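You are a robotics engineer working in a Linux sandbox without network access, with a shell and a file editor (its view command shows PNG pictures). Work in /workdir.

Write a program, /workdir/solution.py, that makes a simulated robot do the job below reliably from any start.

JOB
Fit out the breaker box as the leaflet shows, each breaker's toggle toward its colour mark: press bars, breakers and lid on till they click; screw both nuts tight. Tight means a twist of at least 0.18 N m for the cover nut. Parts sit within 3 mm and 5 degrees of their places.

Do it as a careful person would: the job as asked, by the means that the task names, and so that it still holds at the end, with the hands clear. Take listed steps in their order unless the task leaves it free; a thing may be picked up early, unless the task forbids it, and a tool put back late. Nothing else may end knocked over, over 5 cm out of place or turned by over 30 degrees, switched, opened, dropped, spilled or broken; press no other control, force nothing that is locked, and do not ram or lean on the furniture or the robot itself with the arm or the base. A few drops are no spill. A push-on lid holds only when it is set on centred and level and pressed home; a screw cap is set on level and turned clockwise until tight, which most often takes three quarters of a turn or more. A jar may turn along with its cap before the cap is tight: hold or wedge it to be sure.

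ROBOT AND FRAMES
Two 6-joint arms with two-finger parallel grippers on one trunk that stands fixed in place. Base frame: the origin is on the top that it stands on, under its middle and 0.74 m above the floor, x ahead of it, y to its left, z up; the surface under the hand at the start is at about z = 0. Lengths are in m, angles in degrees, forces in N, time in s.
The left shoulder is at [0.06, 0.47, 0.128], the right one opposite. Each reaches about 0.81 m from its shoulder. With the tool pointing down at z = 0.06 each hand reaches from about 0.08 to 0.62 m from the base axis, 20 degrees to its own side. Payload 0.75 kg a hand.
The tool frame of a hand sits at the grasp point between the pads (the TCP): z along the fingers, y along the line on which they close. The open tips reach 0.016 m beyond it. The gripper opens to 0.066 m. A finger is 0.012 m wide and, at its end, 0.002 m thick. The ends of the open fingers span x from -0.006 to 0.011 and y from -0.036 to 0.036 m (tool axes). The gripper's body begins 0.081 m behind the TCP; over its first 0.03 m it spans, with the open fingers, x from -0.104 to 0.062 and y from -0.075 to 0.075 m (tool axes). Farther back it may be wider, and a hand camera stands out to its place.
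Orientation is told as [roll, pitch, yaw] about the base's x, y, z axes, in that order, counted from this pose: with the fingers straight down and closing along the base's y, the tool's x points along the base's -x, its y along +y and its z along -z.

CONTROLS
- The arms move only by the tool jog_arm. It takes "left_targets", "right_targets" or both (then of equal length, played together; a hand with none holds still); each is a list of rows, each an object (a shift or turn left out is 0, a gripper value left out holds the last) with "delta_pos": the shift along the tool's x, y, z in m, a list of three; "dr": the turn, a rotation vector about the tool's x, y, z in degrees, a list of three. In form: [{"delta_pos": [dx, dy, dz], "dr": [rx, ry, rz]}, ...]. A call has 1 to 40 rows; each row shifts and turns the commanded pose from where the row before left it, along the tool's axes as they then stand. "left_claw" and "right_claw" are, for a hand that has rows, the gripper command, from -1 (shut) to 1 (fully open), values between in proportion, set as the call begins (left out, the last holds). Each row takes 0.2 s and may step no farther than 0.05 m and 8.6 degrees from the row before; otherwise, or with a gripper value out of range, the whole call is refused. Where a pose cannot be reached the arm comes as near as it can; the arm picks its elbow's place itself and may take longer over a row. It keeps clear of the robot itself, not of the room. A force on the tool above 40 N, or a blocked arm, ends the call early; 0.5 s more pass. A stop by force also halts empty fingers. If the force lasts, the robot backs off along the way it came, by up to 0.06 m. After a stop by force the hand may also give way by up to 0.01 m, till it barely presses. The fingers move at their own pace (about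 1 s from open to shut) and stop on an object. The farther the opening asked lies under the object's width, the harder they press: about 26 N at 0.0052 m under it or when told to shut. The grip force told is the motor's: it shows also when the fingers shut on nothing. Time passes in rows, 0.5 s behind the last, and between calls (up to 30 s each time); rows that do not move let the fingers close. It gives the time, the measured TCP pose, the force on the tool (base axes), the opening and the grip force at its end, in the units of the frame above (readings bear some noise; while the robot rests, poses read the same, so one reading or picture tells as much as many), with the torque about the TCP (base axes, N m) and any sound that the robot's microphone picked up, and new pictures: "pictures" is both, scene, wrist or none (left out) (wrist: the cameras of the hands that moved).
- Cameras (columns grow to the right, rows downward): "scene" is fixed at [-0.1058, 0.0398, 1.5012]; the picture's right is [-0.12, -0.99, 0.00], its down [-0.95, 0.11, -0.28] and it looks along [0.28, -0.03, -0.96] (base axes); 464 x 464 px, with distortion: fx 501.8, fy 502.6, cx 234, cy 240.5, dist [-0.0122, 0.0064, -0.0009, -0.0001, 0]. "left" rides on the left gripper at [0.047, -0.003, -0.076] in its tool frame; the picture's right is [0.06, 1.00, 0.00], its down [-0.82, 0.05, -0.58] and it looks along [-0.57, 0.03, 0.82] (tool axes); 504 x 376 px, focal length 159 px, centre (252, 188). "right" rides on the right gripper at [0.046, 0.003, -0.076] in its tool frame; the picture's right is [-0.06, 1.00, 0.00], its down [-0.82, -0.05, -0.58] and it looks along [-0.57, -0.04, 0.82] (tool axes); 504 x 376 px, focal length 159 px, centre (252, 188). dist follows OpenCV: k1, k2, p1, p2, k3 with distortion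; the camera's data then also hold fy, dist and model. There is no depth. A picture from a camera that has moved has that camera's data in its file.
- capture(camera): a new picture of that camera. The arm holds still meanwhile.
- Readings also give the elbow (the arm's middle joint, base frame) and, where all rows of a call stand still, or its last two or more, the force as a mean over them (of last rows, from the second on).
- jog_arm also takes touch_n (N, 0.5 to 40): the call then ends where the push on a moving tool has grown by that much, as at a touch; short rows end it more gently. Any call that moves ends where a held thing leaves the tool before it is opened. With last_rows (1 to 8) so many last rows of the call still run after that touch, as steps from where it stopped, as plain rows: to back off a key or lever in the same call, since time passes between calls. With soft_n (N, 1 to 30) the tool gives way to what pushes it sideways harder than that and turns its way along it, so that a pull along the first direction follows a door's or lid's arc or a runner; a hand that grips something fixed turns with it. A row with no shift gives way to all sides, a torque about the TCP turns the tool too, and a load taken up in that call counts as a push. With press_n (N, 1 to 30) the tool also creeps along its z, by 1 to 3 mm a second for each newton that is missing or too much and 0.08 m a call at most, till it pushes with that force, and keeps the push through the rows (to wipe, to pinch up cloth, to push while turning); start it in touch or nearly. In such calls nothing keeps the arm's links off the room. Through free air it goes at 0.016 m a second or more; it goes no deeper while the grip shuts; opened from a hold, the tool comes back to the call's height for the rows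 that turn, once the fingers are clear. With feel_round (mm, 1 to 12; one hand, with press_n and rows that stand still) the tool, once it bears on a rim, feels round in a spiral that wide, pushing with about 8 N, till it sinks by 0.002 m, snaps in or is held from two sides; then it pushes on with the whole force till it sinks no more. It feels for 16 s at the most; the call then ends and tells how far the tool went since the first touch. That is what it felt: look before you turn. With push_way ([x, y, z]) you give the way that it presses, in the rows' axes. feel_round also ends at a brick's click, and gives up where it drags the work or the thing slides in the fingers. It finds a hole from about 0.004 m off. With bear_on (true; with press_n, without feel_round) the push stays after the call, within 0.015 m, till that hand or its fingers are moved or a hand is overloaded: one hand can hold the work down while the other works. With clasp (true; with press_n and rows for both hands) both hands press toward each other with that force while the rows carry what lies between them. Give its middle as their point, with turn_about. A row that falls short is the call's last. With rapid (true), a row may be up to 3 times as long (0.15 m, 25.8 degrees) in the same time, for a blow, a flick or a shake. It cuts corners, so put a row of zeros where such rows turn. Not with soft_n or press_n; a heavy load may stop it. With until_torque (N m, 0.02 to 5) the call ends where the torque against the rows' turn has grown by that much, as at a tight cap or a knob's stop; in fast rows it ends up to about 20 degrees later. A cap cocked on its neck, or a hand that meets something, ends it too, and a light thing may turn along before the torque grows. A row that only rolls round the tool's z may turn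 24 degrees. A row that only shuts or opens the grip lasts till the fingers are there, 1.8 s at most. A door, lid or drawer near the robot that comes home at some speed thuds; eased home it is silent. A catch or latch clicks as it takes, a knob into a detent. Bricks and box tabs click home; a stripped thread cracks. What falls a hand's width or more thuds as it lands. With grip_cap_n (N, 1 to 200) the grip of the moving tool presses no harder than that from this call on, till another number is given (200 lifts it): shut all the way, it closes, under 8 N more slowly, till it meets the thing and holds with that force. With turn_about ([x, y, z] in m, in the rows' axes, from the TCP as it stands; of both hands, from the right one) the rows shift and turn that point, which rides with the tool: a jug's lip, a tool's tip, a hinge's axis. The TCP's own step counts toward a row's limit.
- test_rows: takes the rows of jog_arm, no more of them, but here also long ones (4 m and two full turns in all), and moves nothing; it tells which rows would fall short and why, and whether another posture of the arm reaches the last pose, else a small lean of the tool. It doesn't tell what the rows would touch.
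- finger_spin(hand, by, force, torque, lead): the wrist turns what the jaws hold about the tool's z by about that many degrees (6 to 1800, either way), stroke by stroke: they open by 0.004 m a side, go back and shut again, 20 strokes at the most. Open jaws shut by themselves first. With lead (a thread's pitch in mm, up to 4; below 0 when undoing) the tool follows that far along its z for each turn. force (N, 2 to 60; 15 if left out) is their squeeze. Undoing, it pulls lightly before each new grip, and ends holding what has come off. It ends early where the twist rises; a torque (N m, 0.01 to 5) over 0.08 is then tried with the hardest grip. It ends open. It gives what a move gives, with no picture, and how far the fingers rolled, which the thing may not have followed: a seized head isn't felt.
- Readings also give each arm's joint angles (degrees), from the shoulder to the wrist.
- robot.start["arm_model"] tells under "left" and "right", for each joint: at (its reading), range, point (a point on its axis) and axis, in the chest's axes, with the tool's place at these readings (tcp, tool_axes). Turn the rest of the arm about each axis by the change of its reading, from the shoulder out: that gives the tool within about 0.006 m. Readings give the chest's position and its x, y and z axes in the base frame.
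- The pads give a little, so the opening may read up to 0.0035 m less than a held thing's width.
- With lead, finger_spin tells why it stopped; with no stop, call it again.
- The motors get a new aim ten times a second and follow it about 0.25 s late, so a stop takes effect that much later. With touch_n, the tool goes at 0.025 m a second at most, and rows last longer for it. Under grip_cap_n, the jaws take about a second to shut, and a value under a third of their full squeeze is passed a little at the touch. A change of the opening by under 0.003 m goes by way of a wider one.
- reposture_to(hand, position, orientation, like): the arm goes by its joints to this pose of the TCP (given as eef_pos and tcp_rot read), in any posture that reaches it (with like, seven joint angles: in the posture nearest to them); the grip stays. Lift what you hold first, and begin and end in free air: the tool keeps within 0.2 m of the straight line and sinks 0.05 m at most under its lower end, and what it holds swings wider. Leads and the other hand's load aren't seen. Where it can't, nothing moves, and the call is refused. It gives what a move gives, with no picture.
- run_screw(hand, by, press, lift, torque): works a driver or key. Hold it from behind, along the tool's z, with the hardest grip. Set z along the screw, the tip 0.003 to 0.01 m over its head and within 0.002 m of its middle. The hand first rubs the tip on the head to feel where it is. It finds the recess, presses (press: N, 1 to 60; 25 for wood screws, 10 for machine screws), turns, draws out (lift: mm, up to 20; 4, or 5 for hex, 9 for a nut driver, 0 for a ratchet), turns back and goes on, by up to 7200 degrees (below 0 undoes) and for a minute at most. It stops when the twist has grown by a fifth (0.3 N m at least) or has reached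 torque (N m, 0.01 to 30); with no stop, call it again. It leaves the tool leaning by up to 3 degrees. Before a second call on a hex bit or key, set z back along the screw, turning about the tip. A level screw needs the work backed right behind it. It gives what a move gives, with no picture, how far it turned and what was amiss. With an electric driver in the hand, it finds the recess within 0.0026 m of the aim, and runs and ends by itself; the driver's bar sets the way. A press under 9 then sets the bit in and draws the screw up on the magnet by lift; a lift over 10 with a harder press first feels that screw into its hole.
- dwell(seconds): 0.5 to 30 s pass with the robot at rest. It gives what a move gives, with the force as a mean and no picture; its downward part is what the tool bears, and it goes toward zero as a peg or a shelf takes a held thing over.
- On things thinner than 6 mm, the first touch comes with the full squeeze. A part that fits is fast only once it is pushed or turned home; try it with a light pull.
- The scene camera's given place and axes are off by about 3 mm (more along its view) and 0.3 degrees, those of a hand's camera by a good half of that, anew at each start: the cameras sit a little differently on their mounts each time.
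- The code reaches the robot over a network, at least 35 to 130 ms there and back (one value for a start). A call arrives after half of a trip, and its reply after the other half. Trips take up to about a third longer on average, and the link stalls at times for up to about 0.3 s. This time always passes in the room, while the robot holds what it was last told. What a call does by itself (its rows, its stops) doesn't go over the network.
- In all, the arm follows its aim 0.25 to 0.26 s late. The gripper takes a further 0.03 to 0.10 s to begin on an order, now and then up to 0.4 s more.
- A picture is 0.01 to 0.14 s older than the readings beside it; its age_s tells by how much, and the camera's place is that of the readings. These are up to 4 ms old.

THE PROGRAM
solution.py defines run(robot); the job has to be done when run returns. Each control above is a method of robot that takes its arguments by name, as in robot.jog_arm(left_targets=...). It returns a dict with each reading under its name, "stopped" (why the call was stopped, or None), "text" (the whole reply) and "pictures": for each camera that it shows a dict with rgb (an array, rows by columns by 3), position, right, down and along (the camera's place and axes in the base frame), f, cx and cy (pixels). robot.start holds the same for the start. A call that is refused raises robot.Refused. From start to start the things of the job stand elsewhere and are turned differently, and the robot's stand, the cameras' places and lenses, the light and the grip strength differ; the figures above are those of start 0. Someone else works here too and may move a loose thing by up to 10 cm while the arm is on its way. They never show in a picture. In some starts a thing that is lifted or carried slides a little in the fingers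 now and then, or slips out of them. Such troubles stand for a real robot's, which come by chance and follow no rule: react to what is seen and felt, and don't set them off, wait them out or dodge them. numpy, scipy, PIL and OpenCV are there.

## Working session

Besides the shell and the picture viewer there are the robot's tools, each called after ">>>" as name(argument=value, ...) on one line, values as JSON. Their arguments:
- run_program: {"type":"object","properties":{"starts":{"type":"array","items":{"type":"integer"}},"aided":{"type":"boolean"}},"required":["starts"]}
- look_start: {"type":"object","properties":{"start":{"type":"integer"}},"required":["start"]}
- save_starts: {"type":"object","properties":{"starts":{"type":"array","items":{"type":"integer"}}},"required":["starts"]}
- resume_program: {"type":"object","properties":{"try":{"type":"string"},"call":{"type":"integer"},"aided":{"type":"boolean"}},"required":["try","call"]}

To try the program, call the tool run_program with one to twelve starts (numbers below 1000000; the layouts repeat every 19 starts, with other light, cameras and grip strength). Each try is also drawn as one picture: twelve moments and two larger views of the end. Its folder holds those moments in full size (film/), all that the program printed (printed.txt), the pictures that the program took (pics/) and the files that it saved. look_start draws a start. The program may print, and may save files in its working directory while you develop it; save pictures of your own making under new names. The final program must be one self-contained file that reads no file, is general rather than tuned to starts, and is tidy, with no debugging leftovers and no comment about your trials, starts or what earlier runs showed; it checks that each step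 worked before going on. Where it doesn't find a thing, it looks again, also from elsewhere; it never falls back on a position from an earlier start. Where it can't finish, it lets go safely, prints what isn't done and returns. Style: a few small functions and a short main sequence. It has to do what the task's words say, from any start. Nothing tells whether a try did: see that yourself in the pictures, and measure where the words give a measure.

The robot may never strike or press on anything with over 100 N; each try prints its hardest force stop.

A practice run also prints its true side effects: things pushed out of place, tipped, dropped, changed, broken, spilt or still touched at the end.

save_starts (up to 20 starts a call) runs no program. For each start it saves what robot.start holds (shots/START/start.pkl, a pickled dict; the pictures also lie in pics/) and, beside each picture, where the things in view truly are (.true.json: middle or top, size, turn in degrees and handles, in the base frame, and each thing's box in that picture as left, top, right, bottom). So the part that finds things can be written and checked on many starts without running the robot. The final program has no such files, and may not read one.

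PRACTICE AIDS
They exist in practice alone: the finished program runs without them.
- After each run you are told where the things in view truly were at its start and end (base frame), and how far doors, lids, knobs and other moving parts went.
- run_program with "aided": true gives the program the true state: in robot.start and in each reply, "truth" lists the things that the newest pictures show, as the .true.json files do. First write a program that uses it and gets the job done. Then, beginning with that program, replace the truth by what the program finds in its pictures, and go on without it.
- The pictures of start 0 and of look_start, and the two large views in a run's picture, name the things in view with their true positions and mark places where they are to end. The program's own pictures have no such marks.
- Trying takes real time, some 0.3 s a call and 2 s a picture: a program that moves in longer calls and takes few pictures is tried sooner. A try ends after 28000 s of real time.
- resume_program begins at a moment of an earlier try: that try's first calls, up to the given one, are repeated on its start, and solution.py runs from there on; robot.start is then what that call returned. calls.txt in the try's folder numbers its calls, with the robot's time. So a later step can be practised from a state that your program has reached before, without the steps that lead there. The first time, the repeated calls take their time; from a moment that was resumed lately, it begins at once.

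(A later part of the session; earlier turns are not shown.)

View /workdir/v/a.png

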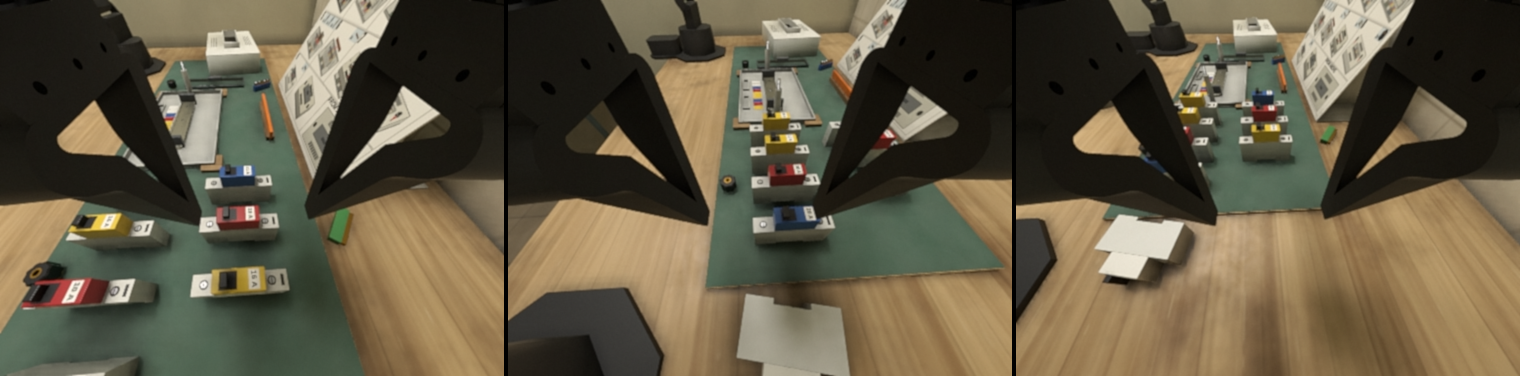

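```bash
cd /workdir; ls; wc -l src/*.py
```

```text
ba0.py
boxposes.pkl
build.py
core.py
dev.py
dev0.py
dv.py
dv2.py
exp.py
exp2.py
exp3.py
models_dev.py
mont.py
o1.txt
o2.txt
old
pics
play.npy
runs
shots
solution.py
src
start0
t1.py
t10.py
t11.py
t12.py
t13.py
t14.py
t15.py
t16.py
t17.py
t18.py
t19.py
t2.py
t20.py
t21.py
t22.py
t23.py
t24.py
t25.py
t26.py
t27.py
t28.py
t29.py
t3.py
t30.py
t31.py
t32.py
t4.py
t5.py
t6.py
t7.py
t8.py
t9.py
tab.py
v
  111 src/a_geom.py
   61 src/b_solid.py
   83 src/c2_search.py
  200 src/c_vision.py
   76 src/d_shapes.py
  211 src/e_arm.py
  137 src/f_plan.py
  212 src/g_bench.py
  377 src/h_job.py
 1468 total
```

```bash
cd /workdir; cat src/a_geom.py src/b_solid.py src/c_vision.py src/c2_search.py
```

```text
import collections
import contextlib
import itertools

import cv2
import numpy as np
from scipy.spatial.transform import Rotation

MM = 0.001
UP = np.array([0.0, 0.0, 1.0])


# ---------------------------------------------------------------- poses (4 x 4 matrices)

def turn(x=0.0, y=0.0, z=0.0):
    """Turn about the fixed x, y and z axes, in that order (degrees)."""
    return pose(Rotation.from_euler("xyz", [x, y, z], degrees=True).as_matrix())


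def shift(x=0.0, y=0.0, z=0.0):
    return pose(np.eye(3), [x, y, z])


def pose(axes, origin=(0.0, 0.0, 0.0)):
    T = np.eye(4)
    T[:3, :3], T[:3, 3] = axes, origin
    return T


def inv(T):
    return pose(T[:3, :3].T, -T[:3, :3].T @ T[:3, 3])


def place(T, points):
    return np.asarray(points, float) @ T[:3, :3].T + T[:3, 3]


def nudged(T, step):
    """T shifted by step[:3] and turned about its own origin by step[3:] (outer axes, radians)."""
    return pose(Rotation.from_rotvec(step[3:]).as_matrix() @ T[:3, :3], T[:3, 3] + step[:3])


def step_between(A, B):
    """The step that nudges A into B."""
    return np.r_[B[:3, 3] - A[:3, 3], Rotation.from_matrix(B[:3, :3] @ A[:3, :3].T).as_rotvec()]


def apart(A, B):
    """Distance (m) and angle (degrees) between two poses."""
    step = step_between(A, B)
    return np.linalg.norm(step[:3]), np.degrees(np.linalg.norm(step[3:]))


def heading(T):
    return np.degrees(np.arctan2(T[1, 0], T[0, 0]))


def raised(T, height):
    return shift(z=height) @ T


def unit(v):
    return v / np.maximum(np.linalg.norm(v, axis=-1, keepdims=True), 1e-12)


DOWN = turn(y=180)  # the tool with its fingers straight down, closing along y


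# ---------------------------------------------------------------- arm kinematics

def spin(axis, angle):
    c, s = np.cos(angle), np.sin(angle)
    i, j = (axis + 1) % 3, (axis + 2) % 3
    T = np.eye(4)
    T[i, i], T[i, j], T[j, i], T[j, j] = c, -s, s, c
    return T


UPPER_ARM, FOREARM, HAND = (0.06, 0.3), 0.3, 0.1997
JOINT_AXES = (2, 1, 1, 0, 1, 0)
LINKS = (shift(), shift(), shift(UPPER_ARM[0], 0, UPPER_ARM[1]), shift(), shift(FOREARM), shift())
FLANGE = shift(HAND) @ turn(y=90)
JOINT_RANGE = np.radians([[-170, -100, -76, -170, -100, -170], [170, 67, 84, 170, 122, 170]])


def chain(shoulder, q):
    """The frames of the six joints and, last, of the tool."""
    T, frames = shift(*shoulder), []
    for link, axis, angle in zip(LINKS, JOINT_AXES, q):
        T = T @ link @ spin(axis, angle)
        frames.append(T)
    return frames + [T @ FLANGE]


def jacobian(shoulder, q):
    frames = chain(shoulder, q)
    axes = np.array([T[:3, axis] for T, axis in zip(frames, JOINT_AXES)])
    levers = frames[-1][:3, 3] - np.array([T[:3, 3] for T in frames[:-1]])
    return np.c_[np.cross(axes, levers), axes].T


def joints_for(shoulder, T):
    """Joint angles for a tool pose; a pose out of reach gives the stretched arm."""
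    wrist = T[:3, 3] - HAND * T[:3, 2] - shoulder
    out, upper = np.hypot(*wrist[:2]), np.hypot(*UPPER_ARM)
    span, offset = np.linalg.norm(wrist), np.arctan2(*UPPER_ARM)
    bend = np.arccos(np.clip((span ** 2 - upper ** 2 - FOREARM ** 2) / (2 * upper * FOREARM), -1, 1))
    lead = np.arctan2(FOREARM * np.sin(bend), upper + FOREARM * np.cos(bend))
    q = [np.arctan2(wrist[1], wrist[0]), np.arctan2(out, wrist[2]) - lead - offset, bend + offset - np.pi / 2]
    R = (spin(2, q[0]) @ spin(1, q[1] + q[2])).T[:3, :3] @ T[:3, :3] @ FLANGE[:3, :3].T
    return np.r_[q, np.arctan2(R[1, 0], -R[2, 0]), np.arccos(np.clip(R[0, 0], -1, 1)), np.arctan2(R[0, 1], R[0, 2])]


# ---------------------------------------------------------------- shapes

WHITE, GREY, DARK, BLACK = (215, 210, 205), (190, 185, 180), (85, 85, 85), (35, 33, 32)
BLUE, RED, YELLOW, GREEN = (60, 100, 160), (175, 50, 55), (225, 185, 55), (45, 115, 45)
BRASS, ORANGE, STEEL = (175, 130, 55), (215, 105, 40), (185, 180, 150)
WOOD, MAT, LABEL = (190, 150, 100), (80, 110, 85), (232, 227, 222)
SIDE_LIGHT = 0.62


class Solid:
    """A convex upright prism, given in mm: its outline (anticlockwise), bottom, top and colours."""

    def __init__(self, outline, bottom, top, colour, sides=None, frame=np.eye(4)):
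        outline, n = np.asarray(outline, float) * MM, len(outline)
        low, high = (np.c_[outline, np.full(n, z * MM)] for z in (bottom, top))
        normals = np.r_[[UP, -UP], unit(np.cross(np.roll(low, -1, 0) - low, UP))]
        edges = [np.stack([high, np.roll(high, -1, 0)], 1)]
        if top - bottom > 0.5:
            edges += [np.stack([low, np.roll(low, -1, 0)], 1), np.stack([low, high], 1)]
        self.corners, self.edges = place(frame, np.r_[low, high]), place(frame, np.concatenate(edges))
        self.normals = normals @ frame[:3, :3].T
        self.offsets = (self.normals * place(frame, np.r_[high[:1], low[:1], low])).sum(1)
        self.colours = np.array([colour] * 2 + [sides or colour] * n, float)


class Shape:
    def __init__(self, *solids):
        self.solids = solids
        self.edges = np.concatenate([s.edges for s in solids])
        corners = np.concatenate([s.corners for s in solids])
        self.low, self.high = corners.min(0), corners.max(0)
        bulky = [s for s in solids if np.ptp(s.corners, axis=0).min() > MM]
        self.normals, self.offsets = (np.concatenate([getattr(s, k) for s in bulky]) for k in ("normals", "offsets"))
        self.firsts = np.cumsum([0] + [len(s.offsets) for s in bulky[:-1]])


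def block(x, y, z, colour, sides=None, frame=np.eye(4)):
    """A cuboid; x, y and z are ranges in mm, a single number being a half width."""
    (x0, x1), (y0, y1), (z0, z1) = (sorted(r) if np.ndim(r) else (-r, r) for r in (x, y, z))
    return Solid([(x0, y0), (x1, y0), (x1, y1), (x0, y1)], z0, z1, colour, sides, frame)


def rod(x, y, radius, z, colour, sides=None):
    angles = np.arange(12) * np.pi / 6
    return Solid(np.c_[x + radius * np.cos(angles), y + radius * np.sin(angles)], *z, colour, sides)


def fence(x, y, half_x, half_y, wall, z, colour, inside=None):
    """Four walls round the point x, y, with the given outer half sizes."""
    walls = []
    for s in (-1, 1):
        walls += [block((x + s * half_x, x + s * (half_x - wall)), (y - half_y, y + half_y), z, colour),
                  block((x - half_x, x + half_x), (y + s * half_y, y + s * (half_y - wall)), z, colour)]
        walls[-2].colours[4 + s], walls[-1].colours[3 - s] = (inside or colour,) * 2
    return walls


def around(middle, half):
    return middle - half, middle + half


# ---------------------------------------------------------------- pictures

class View:
    """One picture with its camera; self.pose maps the camera's axes into the base frame."""

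    def __init__(self, picture):
        axes = np.array([picture[k] for k in ("right", "down", "along")], float).T
        self.pose = pose(Rotation.from_matrix(axes).as_matrix(), picture["position"])
        self.focal = np.array([picture["f"], picture.get("fy", picture["f"])], float)
        self.centre = np.array([picture["cx"], picture["cy"]]) - 0.5
        self.rgb = np.asarray(picture["rgb"], np.float32)
        if picture.get("dist") is not None:
            K = np.array([[self.focal[0], 0, self.centre[0]], [0, self.focal[1], self.centre[1]], [0, 0, 1]])
            self.rgb = cv2.undistort(self.rgb, K, np.asarray(picture["dist"], float))
        self.size = np.array(self.rgb.shape[1::-1])
        self.hidden = np.zeros(self.rgb.shape[:2], np.float32)

    def project(self, points):
        """Pixels and depths of points."""
        local = place(inv(self.pose), points)
        return local[..., :2] / np.maximum(local[..., 2:], 1e-4) * self.focal + self.centre, local[..., 2]

    def rays(self, uv):
        flat = (uv - self.centre) / self.focal
        return np.concatenate([flat, np.ones_like(flat[..., :1])], -1) @ self.pose[:3, :3].T

    def at_height(self, uv, z):
        rays = self.rays(np.asarray(uv, float))
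        return self.pose[:3, 3] + rays * (z - self.pose[2, 3]) / np.minimum(rays[..., 2:], -1e-3)

    def inside(self, uv, margin=0):
        return np.all((uv >= margin) & (uv <= self.size - 1 - margin), -1)


def sample(image, uv):
    uv = np.asarray(uv, np.float32)
    return cv2.remap(image, uv[..., 0], uv[..., 1], cv2.INTER_LINEAR, borderMode=cv2.BORDER_REPLICATE)


def cast(view, bodies, uv):
    """Colour, depth and index of the body that each pixel sees; bodies are (shape, pose) pairs."""
    flat = uv.reshape(-1, 2)
    rays, (u, v) = view.rays(flat), flat.T.copy()
    depth, owner = np.full(len(flat), 9.0), np.full(len(flat), -1)
    colour = np.tile(WOOD, (len(flat), 1)).astype(np.float32)
    for index, (shape, T) in enumerate(bodies):
        eye = place(inv(T), view.pose[:3, 3])
        for solid in shape.solids:
            corners, far = view.project(place(T, solid.corners))
            if far.max() < 0.005:
                continue
            (u0, v0), (u1, v1) = (corners.min(0), corners.max(0)) if far.min() > 0.005 else ((-1e9,) * 2, (1e9,) * 2)
            near = np.flatnonzero((u >= u0) & (u <= u1) & (v >= v0) & (v <= v1))
            if not len(near):
                continue
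            normals = solid.normals @ T[:3, :3].T
            slope = normals @ rays[near].T + 1e-12
            reach = (solid.offsets - solid.normals @ eye)[:, None] / slope
            entries = np.where(slope < 0, reach, -9.0)
            entry = entries.max(0)
            hit = (entry < np.where(slope > 0, reach, 9.0).min(0)) & (entry > 0) & (entry < depth[near])
            shaded = solid.colours * (SIDE_LIGHT + (1 - SIDE_LIGHT) * normals[:, 2:])
            depth[near[hit]], owner[near[hit]] = entry[hit], index
            colour[near[hit]] = shaded[entries[:, hit].argmax(0)]
    shape = uv.shape[:-1]
    return colour.reshape(*shape, 3), depth.reshape(shape), owner.reshape(shape)


# ---------------------------------------------------------------- matching a shape's edges with a picture

STEP, HALF = 0.5, 7  # an edge's profile: its spacing in pixels, and its points on either side
CHANNELS = np.array([[0.5, 0.65, 0.35], [0.75, -0.75, 0.0], [0.3, 0.3, -0.6]], np.float32).T


def edge_points(view, bodies, spacing):
    """Points along the bodies' edges, evenly spread in the picture, with the edges' directions."""
    ends = np.concatenate([place(T, shape.edges) for shape, T in bodies])
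    lengths = np.linalg.norm(ends[:, 1] - ends[:, 0], axis=1)
    counts = np.ceil(lengths / MM).astype(int)
    edge = np.repeat(np.arange(len(ends)), counts)
    share = (np.arange(len(edge)) - np.repeat(np.cumsum(counts) - counts, counts) + 0.5) / counts[edge]
    along = (ends[:, 1] - ends[:, 0])[edge]
    points = ends[edge, 0] + share[:, None] * along
    uv, depth = view.project(points)
    tangent = view.project(points + 0.01 * along / counts[edge, None])[0] - uv
    seen = view.inside(uv, 3) & (depth > 0.02)
    travelled = np.cumsum(100 * np.linalg.norm(tangent, axis=1) * seen) // spacing
    keep = np.flatnonzero(np.diff(travelled, prepend=0) > 0)
    return points[keep], unit(tangent[keep]) @ [[0, 1], [-1, 0]]


def edge_matches(view, bodies, others, reach, scale=1.0, spacing=3.0):
    """For points on the visible edges: how well the picture agrees at each shift across the edge."""
    points, normal = edge_points(view, bodies, spacing * scale)
    if len(points):
        uv, depth = view.project(points)
        colour, seen, _ = cast(view, bodies + others, uv[:, None] + normal[:, None] * [[-0.3], [0.3]])
        keep = (seen.max(1) > depth - 0.7 * MM) & (np.abs(colour[:, 0] - colour[:, 1]).sum(1) > 30)
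        keep &= sample(view.hidden, uv[None])[0] == 0
        points, normal = points[keep], normal[keep]
    if len(points) < 4:
        return None
    uv = view.project(points)[0]

    def across(count, step=STEP):
        return uv[:, None] + normal[:, None] * (np.arange(-count, count + 1) * step * scale)[:, None]

    drawn = cast(view, bodies + others, across(2 * HALF + 6, STEP / 2) + normal[:, None] * STEP * scale / 4)[0]
    drawn = cv2.GaussianBlur(drawn @ CHANNELS, (13, 1), 3.0)
    expected = (drawn[:, 7:-4:2] + drawn[:, 8:-3:2] - drawn[:, 3:-8:2] - drawn[:, 4:-7:2]) / 2
    image = view.rgb if scale == 1 else cv2.GaussianBlur(view.rgb, (0, 0), 0.7 * np.sqrt(scale ** 2 - 1))
    shifts = int(np.ceil(reach / (STEP * scale)))
    line, sideways = across(HALF + shifts + 1), (normal @ [[0, 1], [-1, 0]])[:, None] * scale
    real = sum(sample(image, line + k * sideways) for k in (-1, 0, 1)) @ CHANNELS / 3
    real = real[:, 2:] - real[:, :-2]
    real[sample(view.hidden, line[:, 1:-1]) > 0] = 0
    window = np.hanning(2 * HALF + 3)[1:-1].astype(np.float32)
    slid = np.lib.stride_tricks.sliding_window_view(real, 2 * HALF + 1, axis=1)
    agreement = np.einsum("nsck,nkc->ns", slid, expected * window[:, None])
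    energy = np.lib.stride_tricks.sliding_window_view((real ** 2).sum(2), 2 * HALF + 1, axis=1) @ window
    agreement /= np.sqrt((energy + EDGE_NOISE) * ((expected ** 2).sum(2) @ window + 1)[:, None])
    return points, normal / (STEP * scale), np.maximum(agreement, 0) ** 2


EDGE_NOISE = 500.0


def pixel_rates(view, points, normal, origin):
    """How far each point moves across its edge for a shift of its body and a turn about origin."""
    uv, depth = view.project(points)
    local = np.c_[normal * view.focal, -(normal * (uv - view.centre)).sum(1)] / depth[:, None]
    rates = local @ view.pose[:3, :3].T
    return np.c_[rates, np.cross(points - origin, rates)]


def read_curves(curves, shifts):
    """The curves' values at the shifts (trials by points), zero beyond their ends."""
    padded = np.pad(curves, ((0, 0), (1, 1)))
    return padded[np.arange(len(curves)), np.clip(np.rint(shifts + padded.shape[1] // 2), 0, padded.shape[1] - 1).astype(int)]


def peaks_near(curves, shifts, width):
    """Each curve's best peak near its shift: place and height."""
    middle, rows = curves.shape[1] // 2, np.arange(len(curves))
    offsets = np.arange(1, curves.shape[1] - 1) - middle
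    is_peak = (curves[:, 1:-1] >= curves[:, :-2]) & (curves[:, 1:-1] > curves[:, 2:])
    best = (curves[:, 1:-1] * is_peak * np.exp(-0.5 * ((offsets - shifts[:, None]) / width) ** 2)).argmax(1)
    left, top, right = (curves[rows, best + k] for k in range(3))
    return offsets[best] + 0.5 * (right - left) / np.maximum(2 * top - left - right, 1e-6), top * is_peak[rows, best]


def spread(shifts_mm, turns_deg):
    """The covariance of a pose with these standard errors (one number or three for each)."""
    return np.diag(np.r_[np.ones(3) * shifts_mm * MM, np.radians(np.ones(3) * turns_deg)] ** 2)


def best_step(curves, rates, prior, rng):
    """Search the likely pose steps for the one at which most edges agree with the picture."""
    weight, mean, cov = np.linalg.inv(prior), np.zeros(6), prior
    for width in (3.0, 2.0, 1.5, 1.0, 0.5):
        steps = np.r_[[mean], mean + rng.standard_normal((700, 6)) @ np.linalg.cholesky(cov).T]
        smooth = cv2.GaussianBlur(curves, (13, 1), width)
        merit = read_curves(smooth, steps @ rates.T).mean(1) - 0.002 * ((steps @ weight) * steps).sum(1)
        best = steps[np.argsort(-merit)[:20]]
        mean, cov = best[:4].mean(0), np.cov(best.T) + 0.03 * cov
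    return mean


class Fit:
    """The pose of a group of bodies in a picture, found from a guess with covariance prior.

    bodies are (shape, pose in the group's frame); others hide them or lie behind them.
    score is the mean agreement of the visible edges, from 0 to 1."""

    def __init__(self, view, bodies, guess, prior, others=(), passes=((8, 1.0), (3, 1.0), (2, 1.0))):
        self.pose, self.cov, self.score, self.count = guess, prior, 0.0, 0
        self.evidence = np.zeros((6, 6))
        rng, weight = np.random.default_rng(0), np.linalg.inv(prior)
        for reach, scale in passes:
            found = edge_matches(view, [(s, self.pose @ T) for s, T in bodies], list(others), reach, scale)
            if found is None:
                self.score, self.count = 0.0, 0
                return
            points, normal, curves = found
            rates, gone = pixel_rates(view, points, normal, self.pose[:3, 3]), step_between(guess, self.pose)
            step = best_step(curves, rates, self.cov_to_search(prior, rates, reach / scale), rng) if reach > 3 else np.zeros(6)
            for width in (2.5, 1.8, 1.2, 1.0):
                peak, height = peaks_near(curves, rates @ step, width)
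                trust = height ** 2 * np.exp(-0.5 * ((peak - rates @ step) / width) ** 2)
                self.evidence = (rates.T * trust) @ rates / (2.0 + 0.03 * trust.sum())
                pull = rates.T @ (trust * peak) / (2.0 + 0.03 * trust.sum())
                step = np.linalg.solve(self.evidence + weight, pull - weight @ gone)
            self.pose, self.cov = nudged(self.pose, step), np.linalg.inv(self.evidence + weight)
            self.score, self.count = read_curves(curves, (rates @ step)[None]).mean(), len(points)

    @staticmethod
    def cov_to_search(prior, rates, reach):
        return np.linalg.inv(np.linalg.inv(prior) + rates.T @ rates / len(rates) / (reach / STEP / 1.5) ** 2)


# ---------------------------------------------------------------- searching the table for a shape

TABLE = np.array([[0.06, -0.76], [0.68, 0.76]])  # corners of the area that is searched


def clearness(view, points, hidden):
    """How well a picture shows these points: near, from above and not hidden."""
    uv, depth = view.project(points)
    way = view.pose[:3, 3] - points
    distance = np.linalg.norm(way, axis=-1)
    free = (1 - sample(hidden, uv)) * view.inside(uv, 2) * (depth > 0.02)
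    return free * (way[..., 2] / distance) ** 6 * (view.focal[0] * MM / distance) ** 2


def silhouettes(view, bodies):
    """The pixels that the fingers or the bodies take up."""
    mask = np.zeros_like(view.hidden)
    for shape, T in bodies:
        for solid in shape.solids:
            uv, depth = view.project(place(T, solid.corners))
            if depth.max() > 0.02:
                cv2.fillConvexPoly(mask, cv2.convexHull(uv[depth > 0.005].clip(-9000, 9000).round().astype(np.int32)), 1)
    return np.maximum(view.hidden, cv2.dilate(mask, np.ones((3, 3))))


def slopes(image):
    """An image's colour slopes along both axes, scaled to about one at every clear edge."""
    smooth = cv2.GaussianBlur(image @ CHANNELS, (0, 0), 0.8)
    both = np.dstack([cv2.Sobel(smooth, -1, 1, 0), cv2.Sobel(smooth, -1, 0, 1)]) / 8
    return both / np.sqrt(cv2.GaussianBlur((both ** 2).sum(2), (0, 0), 1) + 12)[..., None]


def layer(views, masks, cell, height):
    """The slopes of what lies at this height, pieced together from the pictures; rows run along x."""
    grid = np.stack(np.meshgrid(*(np.arange(*ends, cell) for ends in TABLE.T), [height], indexing="ij"), -1)[:, :, 0]
    total, weights = 0, 3e-3
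    for view, mask in zip(views, masks):
        weight = cv2.erode(clearness(view, grid, mask), np.ones((3, 3))).astype(np.float32)[..., None]
        image = sample(cv2.GaussianBlur(view.rgb, (0, 0), 0.25 * cell / MM), view.project(grid)[0])
        total, weights = total + weight * slopes(image), weights + weight
    return total / weights


def portrait(shape, rest, half, cell):
    """The shape's colours from straight above, and the height of the top at or beside each cell."""
    size, eye = 2 * int(half / cell) + 1, 5.0
    view = View(dict(right=(0, 1, 0), down=(1, 0, 0), along=-UP, position=eye * UP, f=3 * eye / cell,
                     cx=1.5 * size, cy=1.5 * size, rgb=np.zeros((1, 1, 3))))
    colours, depth, owner = cast(view, [(shape, rest)], np.dstack(np.meshgrid(*[np.arange(3.0 * size)] * 2)))
    colours[owner < 0] = np.mean([MAT, MAT, MAT, WOOD], 0)
    heights = cv2.dilate(np.where(owner < 0, 0, eye - depth), np.ones((11, 11)))[1::3, 1::3]
    return cv2.resize(colours, (size, size), interpolation=cv2.INTER_AREA), np.round(heights / 0.012) * 0.012


def likely_poses(views, masks, shape, rest, yaws, count):
    """Where, outside the masks, the shape best matches the pictures, lying as rest says."""
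    radius = np.linalg.norm(place(rest, shape.edges)[..., :2], axis=-1).max()
    cell = np.clip(radius / 16, 2 * MM, 3 * MM) if radius < 0.1 else 5 * MM
    colours, heights = portrait(shape, rest, radius + 4 * cell, cell)
    edges = np.linalg.norm(slopes(colours), axis=2)
    layers = {h: layer(views, masks, cell, h) for h in np.unique(heights) if edges[heights == h].sum() > 0.2 * edges.sum()}
    best, best_yaw, middle = -1, 0, [len(colours) // 2] * 2
    for yaw in np.arange(0, yaws, 130 * cell / radius):
        turning = cv2.getRotationMatrix2D(middle, yaw, 1)
        pattern = slopes(cv2.warpAffine(colours, turning, heights.shape, borderMode=cv2.BORDER_REPLICATE))
        level = cv2.warpAffine(heights, turning, heights.shape, flags=cv2.INTER_NEAREST)
        match = sum(cv2.matchTemplate(image[..., k:k + 3], pattern[..., k:k + 3] * (level == h)[..., None], cv2.TM_CCORR)
                    for h, image in layers.items() for k in (0, 3)) / (pattern ** 2)[np.isin(level, list(layers))].sum()
        best, best_yaw = np.maximum(best, match), np.where(match > best, yaw, best_yaw)
    peaks = np.argwhere((best == cv2.dilate(best, np.ones((9, 9)))) & (best > 0.15))
    peaks = peaks[np.argsort(-best[tuple(peaks.T)])[:count]]
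    return [shift(*TABLE[0] + cell * (peak + middle)) @ turn(z=best_yaw[tuple(peak)]) @ rest for peak in peaks]


def hue_error(view, shape, T, others):
    """How far the picture's hues on the body are from the body's own."""
    uv = view.project(place(T, shape.edges.reshape(-1, 3)))[0]
    uv = np.dstack(np.meshgrid(*np.linspace(uv.min(0), uv.max(0), 50).T))
    colours, _, owner = cast(view, [(shape, T)] + others, uv)
    own = (owner == 0) & view.inside(uv) & (sample(view.hidden, uv) == 0)
    return np.linalg.norm(unit(sample(view.rgb, uv)[own] + 20) - unit(colours[own] + 20), axis=1).mean() if own.any() else 1.0
```

```bash
cd /workdir; cat src/d_shapes.py src/e_arm.py
```

```text
# ---------------------------------------------------------------- the things, in mm (x ahead, y left, as fitted)

PITCH, RAIL_SEAT, COVER_SEAT, STUD_Y = 18.2, 7.4, 13.5, 125.0
MARKS = (BLUE, RED, YELLOW, YELLOW, BLUE, RED, YELLOW)  # from the main block on
BOARD_TOP = 9 * MM


def box_shape():
    inner = (130, 128, 125)
    solids = [block(84, 144, (0, 4), GREY), *fence(0, 0, 85, 145, 3, (0, 13.5), WHITE, inner),
              block(17.7, 91, (4, 12), STEEL)]
    for slot, colour in enumerate((LABEL, LABEL) + MARKS):
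        solids.append(block((-26, -50), around((4 - slot) * PITCH, 8), (4, 4.1), colour))
    for s in (-1, 1):
        solids += [rod(0, s * STUD_Y, 7, (4, 67.6), GREY), rod(0, s * STUD_Y, 2.5, (67.6, 86), GREY),
                   block(20, (s * 82.4, s * 90), (4, 29.2), DARK), *fence(-68, s * 50, 9, 31, 2.8, (4, 9), WHITE, inner),
                   block(around(-68, 6.2), around(s * 50, 28.2), (4, 4.1), DARK)]
    return Shape(*solids)


def breaker_shape(colour, poles=(0,)):
    wide = 8.75 + max(poles)
    solids = [block(45, wide, (4.7, 43.7), WHITE), block(22.4, wide, (43.7, 65.5), colour),
              block((17.9, 45), wide, (0, 4.7), WHITE), block((-17.9, -45), wide, (0, 4.7), WHITE),
              block((-16, -1), wide - 2, (65.5, 65.6), BLACK), block((-14.6, -8.3), wide - 3.35, (65.5, 73.3), BLACK)]
    if len(poles) == 1:
        solids.append(block((8.5, 17.8), 7.8, (65.5, 65.6), LABEL))
    for y in poles:
        solids.append(block(around(40, 1.45), around(y, 4.7), (43.7, 43.8), BLACK))
        for x in (-34, 30):
            solids += [rod(x, y, 4, (43.7, 43.8), DARK), rod(x, y, 3, (43.7, 43.9), GREY)]
    return Shape(*solids)


def bar_shape(colour):
    screws = [rod(0, k * 10.4, 2.4, (23, 23.4), GREY) for k in range(-2, 3)]
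    screws += [block(0.4, around(k * 10.4, 2.4), (23.4, 23.5), BLACK) for k in range(-2, 3)]
    return Shape(block(5.9, 28, (0, 15), colour), block(4, 26, (15, 23), BRASS), *screws)


def cover_shape():
    solids = [*fence(0, 0, 26.2, 86, 3.2, (54.6, 72.6), WHITE), *fence(0, 0, 85, 145, 3, (0, 54.6), WHITE)]
    for s in (-1, 1):
        solids += [block((s * 26.2, s * 85), 145, (54.6, 57.6), WHITE), block(26.2, (s * 86, s * 145), (54.6, 57.6), WHITE),
                   rod(0, s * STUD_Y, 3.3, (57.6, 57.7), DARK)]
        solids += [block(around(s * (51.1 + 6 * k), 1), 60, (57.6, 57.7), DARK) for k in range(4)]
    return Shape(*solids)


def lid_shape():
    frame = fence(0, 0, 29.3, 89, 2.9, (0, 7.2), (90, 90, 92))
    for wall in frame:
        wall.colours[2:] = BLACK
    return Shape(*frame, block(5.8, 19.8, (9, 22.6), (105, 105, 107), BLACK))


def comb_shape():
    return Shape(block(3, 81, (10.1, 25), ORANGE))


def nut_shape():
    return Shape(rod(0, 0, 12.4, (0, 17.8), (55, 55, 55)), rod(0, 0, 5.3, (17.8, 17.9), (200, 150, 55)),
                 rod(0, 0, 3.2, (17.8, 18), BLACK))


BOX = box_shape()
BOARD = Shape(block((-120, 240), 450, (-9, 0), MAT))
TABLE_TOP = Shape(block(900, 900, (-50, 0), WOOD))
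HOLDER = Shape(block(8.8, 75.3, (0, 10.8), (125, 95, 65)))
LEAFLET = Shape(block((0, 300), 210, (-2, 0), LABEL, frame=turn(y=-60)),
                Solid([(0, 0), (280, 0), (150, 257)], -209, 209, GREY, frame=turn(x=90)))
WALLS = Shape(block((465, 600), 800, (0, 900), GREY), *(block((-500, 600), (s * 668, s * 800), (0, 900), GREY) for s in (-1, 1)))
STAND = Shape(rod(0, 0, 45, (0, 40), GREY), rod(0, 0, 22, (0, 600), DARK))
ARM_BASE = Shape(rod(0, 0, 108, (0, 15), BLACK), rod(0, 0, 62, (0, 165), BLACK))


# ---------------------------------------------------------------- an arm that learns its own errors

# What is learnt: joint offsets, joint slack, sag of shoulder and elbow, camera mount, place of the base.
OFFSETS, SLACK, SAG, MOUNT, BASE = slice(0, 6), slice(6, 12), slice(12, 14), slice(14, 20), slice(20, 23)
DOUBT = np.r_[np.radians([2, 1.5, 2, 3, 3, 3, .05, .06, .12, .1, .12, .15, .5, .5]),
              [1.3 * MM] * 3, np.radians([.25] * 3), 7 * MM, 7 * MM, 1 * MM]
SLIDING = np.r_[np.radians(0.03), np.zeros(19), MM, MM, 0.3 * MM]  # how the errors change as the box slides by 1 mm
FINGER = MM * np.array([(11, 0, 14), (0.5, 0, 14), (11, 2.5, 14), (0.5, 2.5, 14), (-21, 7, -62), (-21, 24, -62),
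                        (20, 5, -42), (20, 22, -42)])
KNUCKLE = MM * np.array([(x, y, z) for x, z in ((21, -42), (28, -47), (29, -62), (20, -80), (-16, -80), (-16, -62))
                         for y in (7, 25)])
FULL_GAP = 0.066
GIVE = np.radians([0.1, 0.2, 0.1, 0.6, 0.6, 0.6])  # how far each joint yields to 1 N m


class Mishap(Exception):
    """Something did not go as it should."""


class Arm:
    """Poses are true tool poses in the frame in which the box is known."""

    def __init__(self, robot, name, sounds):
        start = robot.start
        self.robot, self.name, self.sounds = robot, name, sounds
        self.load, self.hold, self.width = None, None, 0.0  # the thing held, its pose in the tool's frame, its width
        self.shoulder = np.add(start["arm_model"][name]["point"][1], start["chest position"])
        self.side = np.sign(self.shoulder[1])
        self.errors, self.doubt = np.zeros(len(DOUBT)), np.diag(DOUBT ** 2)
        self.play = np.zeros(6)  # how far each joint's command lies beyond its reading in free air
        self.strain = np.zeros(6)  # and how much farther while the tool pushes
        self.mount = shift(46.5 * MM, -2.9 * MM * self.side, -75.4 * MM) @ turn(-35.1, 0, 90 - 3.45 * self.side)
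        self.read(start)

    def read(self, reply):
        self.reply, self.gap = reply, reply[self.name + "_finger_gap"]
        self.sounds.append(reply.get("heard") or "")
        read = shift(*reply[self.name + "_eef_pos"]) @ turn(*reply[self.name + "_tcp_rot"]) @ DOWN
        self.q = joints_for(self.shoulder, read)

    # -- calibration

    @staticmethod
    def joint_errors(q, errors):
        levers = np.array([0.6 * np.sin(q[1] + 0.2) + 0.4 * np.cos(q[1] + q[2]), np.cos(q[1] + q[2])]) - 0.8
        return errors[OFFSETS] + errors[SLACK] + np.r_[0, errors[SAG] * levers, 0, 0, 0]

    def tool(self, errors=None):
        errors = self.errors if errors is None else errors
        return chain(self.shoulder + errors[BASE], self.q + self.joint_errors(self.q, errors))[-1]

    def camera(self, errors=None):
        errors = self.errors if errors is None else errors
        return self.tool(errors) @ nudged(self.mount, errors[MOUNT])

    def joints(self, T):
        """The readings at which the tool truly is at T."""
        q = joints_for(self.shoulder + self.errors[BASE], T)
        return q - self.joint_errors(q - self.errors[OFFSETS], self.errors)

    def look(self):
        self.read(self.robot.capture(camera=self.name))
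        return self.aim(View(self.reply["pictures"][self.name]))

    def aim(self, view):
        """Give a picture the camera's pose and blank out the fingers."""
        view.pose, view.hidden = self.camera(), np.zeros_like(view.hidden)
        for side, piece in itertools.product((-1, 1), (FINGER, KNUCKLE)):
            uv, _ = view.project(place(self.tool(), (piece + [0, self.gap / 2, 0]) * [1, side, 1]))
            cv2.fillConvexPoly(view.hidden, cv2.convexHull(uv.clip(-3000, 3000).round().astype(np.int32)), 1)
        view.hidden = cv2.dilate(view.hidden, np.ones((7, 7)))
        return view

    def sight_rates(self, origin):
        """How a fixed frame seems to move, in this camera's picture, for each error of the arm."""
        camera = self.camera()
        return np.array([step_between(origin, camera @ inv(self.camera(self.errors + d)) @ origin)
                         for d in np.eye(len(DOUBT)) * 1e-5]).T / 1e-5

    def learn(self, rates, step, cov):
        """Kalman update from the posterior (step, cov) of a fit whose prior came from these rates."""
        prior = rates @ self.doubt @ rates.T
        gain = self.doubt @ rates.T @ np.linalg.inv(prior)
        self.errors = self.errors + gain @ step
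        self.doubt = self.doubt - gain @ (prior - cov) @ gain.T

    def forget_slack(self, moved):
        kept = np.ones(len(DOUBT))
        kept[SLACK] = np.exp(-np.degrees(np.abs(moved).max()) / 25)
        self.errors = self.errors * kept
        self.doubt = self.doubt * np.outer(kept, kept) + np.diag((1 - kept ** 2) * DOUBT ** 2)

    # -- motion

    def play_limits(self, q):
        """The play at which each joint starts to move backward, and forward, against its friction."""
        radius = np.hypot(*chain(np.zeros(3), q)[4][:2, 3])
        return (np.radians([-0.15, 0.35 - 4.9 * radius, -0.5, -0.15, -0.3, -0.2]),
                np.radians([0.15, 0.15, 0.5, 0.15, 0.25, 0.2]))

    def jog(self, commands, touching=False, gap=None, **options):
        """Send commanded poses as rows and keep track of the play; only a touching move may be stopped."""
        before, rows = self.q, [inv(A) @ B for A, B in zip([self.command()] + commands, commands)]
        if gap is not None:
            options[self.name + "_claw"] = float(np.clip(2 * gap / FULL_GAP - 1, -1, 1))
        options[self.name + "_targets"] = [
            {"delta_pos": D[:3, 3].round(7).tolist(),
             "dr": Rotation.from_matrix(D[:3, :3]).as_rotvec(degrees=True).round(5).tolist()} for D in rows]
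        self.read(self.robot.jog_arm(**options))
        stopped, beyond = self.reply["stopped"], joints_for(self.shoulder, commands[-1]) - self.q
        self.play = np.clip(beyond, *self.play_limits(self.q)) * (not stopped)
        self.strain = (beyond - self.play) * (touching and not stopped)
        self.forget_slack(self.q - before)
        if self.load and not self.holds():
            raise Mishap(f"the {self.load.kind.name} is no longer held as it was")
        if stopped and not touching:
            raise Mishap(stopped)
        return stopped

    def command(self):
        return chain(self.shoulder, self.q + self.play + self.strain)[-1]

    def commands_along(self, poses, pushes):
        """Commanded poses that take the tool through these poses while it pushes down with these forces."""
        q, play, commands = self.q, self.play, []
        for T, push in zip(poses, pushes):
            goal = self.joints(T)
            backward, forward = self.play_limits(goal)
            share = np.clip(np.abs(goal - q) / np.radians(0.1), 0, 1)
            q, play = goal, play + share * (np.where(goal > q, forward, backward) - play)
            commands.append(chain(self.shoulder, q + play - push * GIVE * jacobian(self.shoulder, q)[2])[-1])
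        return commands

    def follow(self, poses, rest=0, pushes=0.0, **options):
        commands = []
        for command in self.commands_along(poses, np.ones(len(poses)) * pushes):
            commands += line(commands[-1] if commands else self.command(), command, 0.048, 8.4)
        commands += commands[-1:] * rest
        while len(commands) > 40:
            self.jog(commands[:36], **options)
            commands = line(self.command(), commands[36], 0.048, 8.4) + commands[37:]
        return self.jog(commands, **options)

    def move(self, T, step=0.03, **options):
        return self.follow(line(self.tool(), T, step, 7), **options)

    def settle(self, T, within=0.5 * MM, tries=6, tilt=0.6):
        """Creep up on T until the readings say that the tool is there; its height matters least."""
        tolerance = np.r_[within, within, 2 * MM, np.radians([tilt] * 3)]
        for _ in range(tries):
            error = step_between(self.tool(), T) / tolerance
            if np.abs(error).max() < 1:
                return True
            rates = jacobian(self.shoulder, self.q) / tolerance[:, None]
            steps = np.linalg.solve(rates.T @ rates + np.eye(6) / np.radians(0.3) ** 2, rates.T @ error)
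            self.follow([nudged(self.tool(), rates @ steps * tolerance)] if np.abs(error).max() < 3 else [T])
        return False

    def relax(self):
        """Stop pushing, without leaving the place."""
        self.jog(line(self.command(), chain(self.shoulder, self.q + self.play / 2)[-1], 0.02, 4))

    def roll(self, angle, step, **options):
        """Turn the wrist alone; positive is clockwise from above."""
        turns = np.linspace(0, angle, int(abs(angle) / step) + 2)[1:]
        return self.jog([self.command() @ turn(z=a) for a in turns], **options)

    def grip(self, gap, force=200):
        self.jog([self.command()] * 3, gap=gap, grip_cap_n=force)

    def holds(self):
        return abs(self.gap + MM - self.width) < 3.5 * MM

    def carrying(self, T):
        """The tool's pose at which the thing held is at T."""
        return T @ inv(self.hold)

    def crossing(self, A, B):
        """A way from A to B round the shoulder, on which the wrist rolls the way that its range allows."""
        ends = []
        for P in (A, B):
            (x, y, z), q = P[:3, 3] - self.shoulder, np.degrees(self.joints(P))
            lean = unit(np.cross(-UP, P[:3, 2])) * np.arccos(np.clip(-P[2, 2], -1, 1))
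            yaw = heading(nudged(P, np.r_[0, 0, 0, -lean]) @ inv(DOWN))
            ends.append(np.r_[np.hypot(x, y), np.arctan2(y, x), z, lean, yaw + 360 * np.round((q[0] - q[5] - yaw) / 360)])
        change = ends[1] - ends[0]
        length = np.linalg.norm(change[:3] * [1, (ends[0][0] + ends[1][0]) / 2, 1])
        count = int(max(length / 0.03, np.hypot(np.degrees(np.linalg.norm(change[3:6])), change[6]) / 7)) + 1
        return [nudged(turn(z=yaw) @ DOWN, np.r_[self.shoulder + [r * np.cos(a), r * np.sin(a), z], lean])
                for r, a, z, *lean, yaw in np.linspace(*ends, count + 1)]

    def stretch(self, T):
        return np.linalg.norm(T[:3, 3] - HAND * T[:3, 2] - self.shoulder)

    def within_reach(self, T, limit=0.59):
        """T, leant away from the shoulder as far as it takes to reach it."""
        axis = unit(np.cross(T[:3, 2], T[:3, 3] - self.shoulder))
        for _ in range(45):
            if self.stretch(T) <= limit:
                break
            T = nudged(T, np.r_[0, 0, 0, np.radians(1) * axis])
        return T


def line(A, B, step, angle):
    """Poses from A (left out) to B, no farther apart than step and angle."""
    distance, turned = apart(A, B)
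    count = int(max(distance / step, turned / angle)) + 1
    return [nudged(A, step_between(A, B) * (k + 1) / count) for k in range(count)]
```

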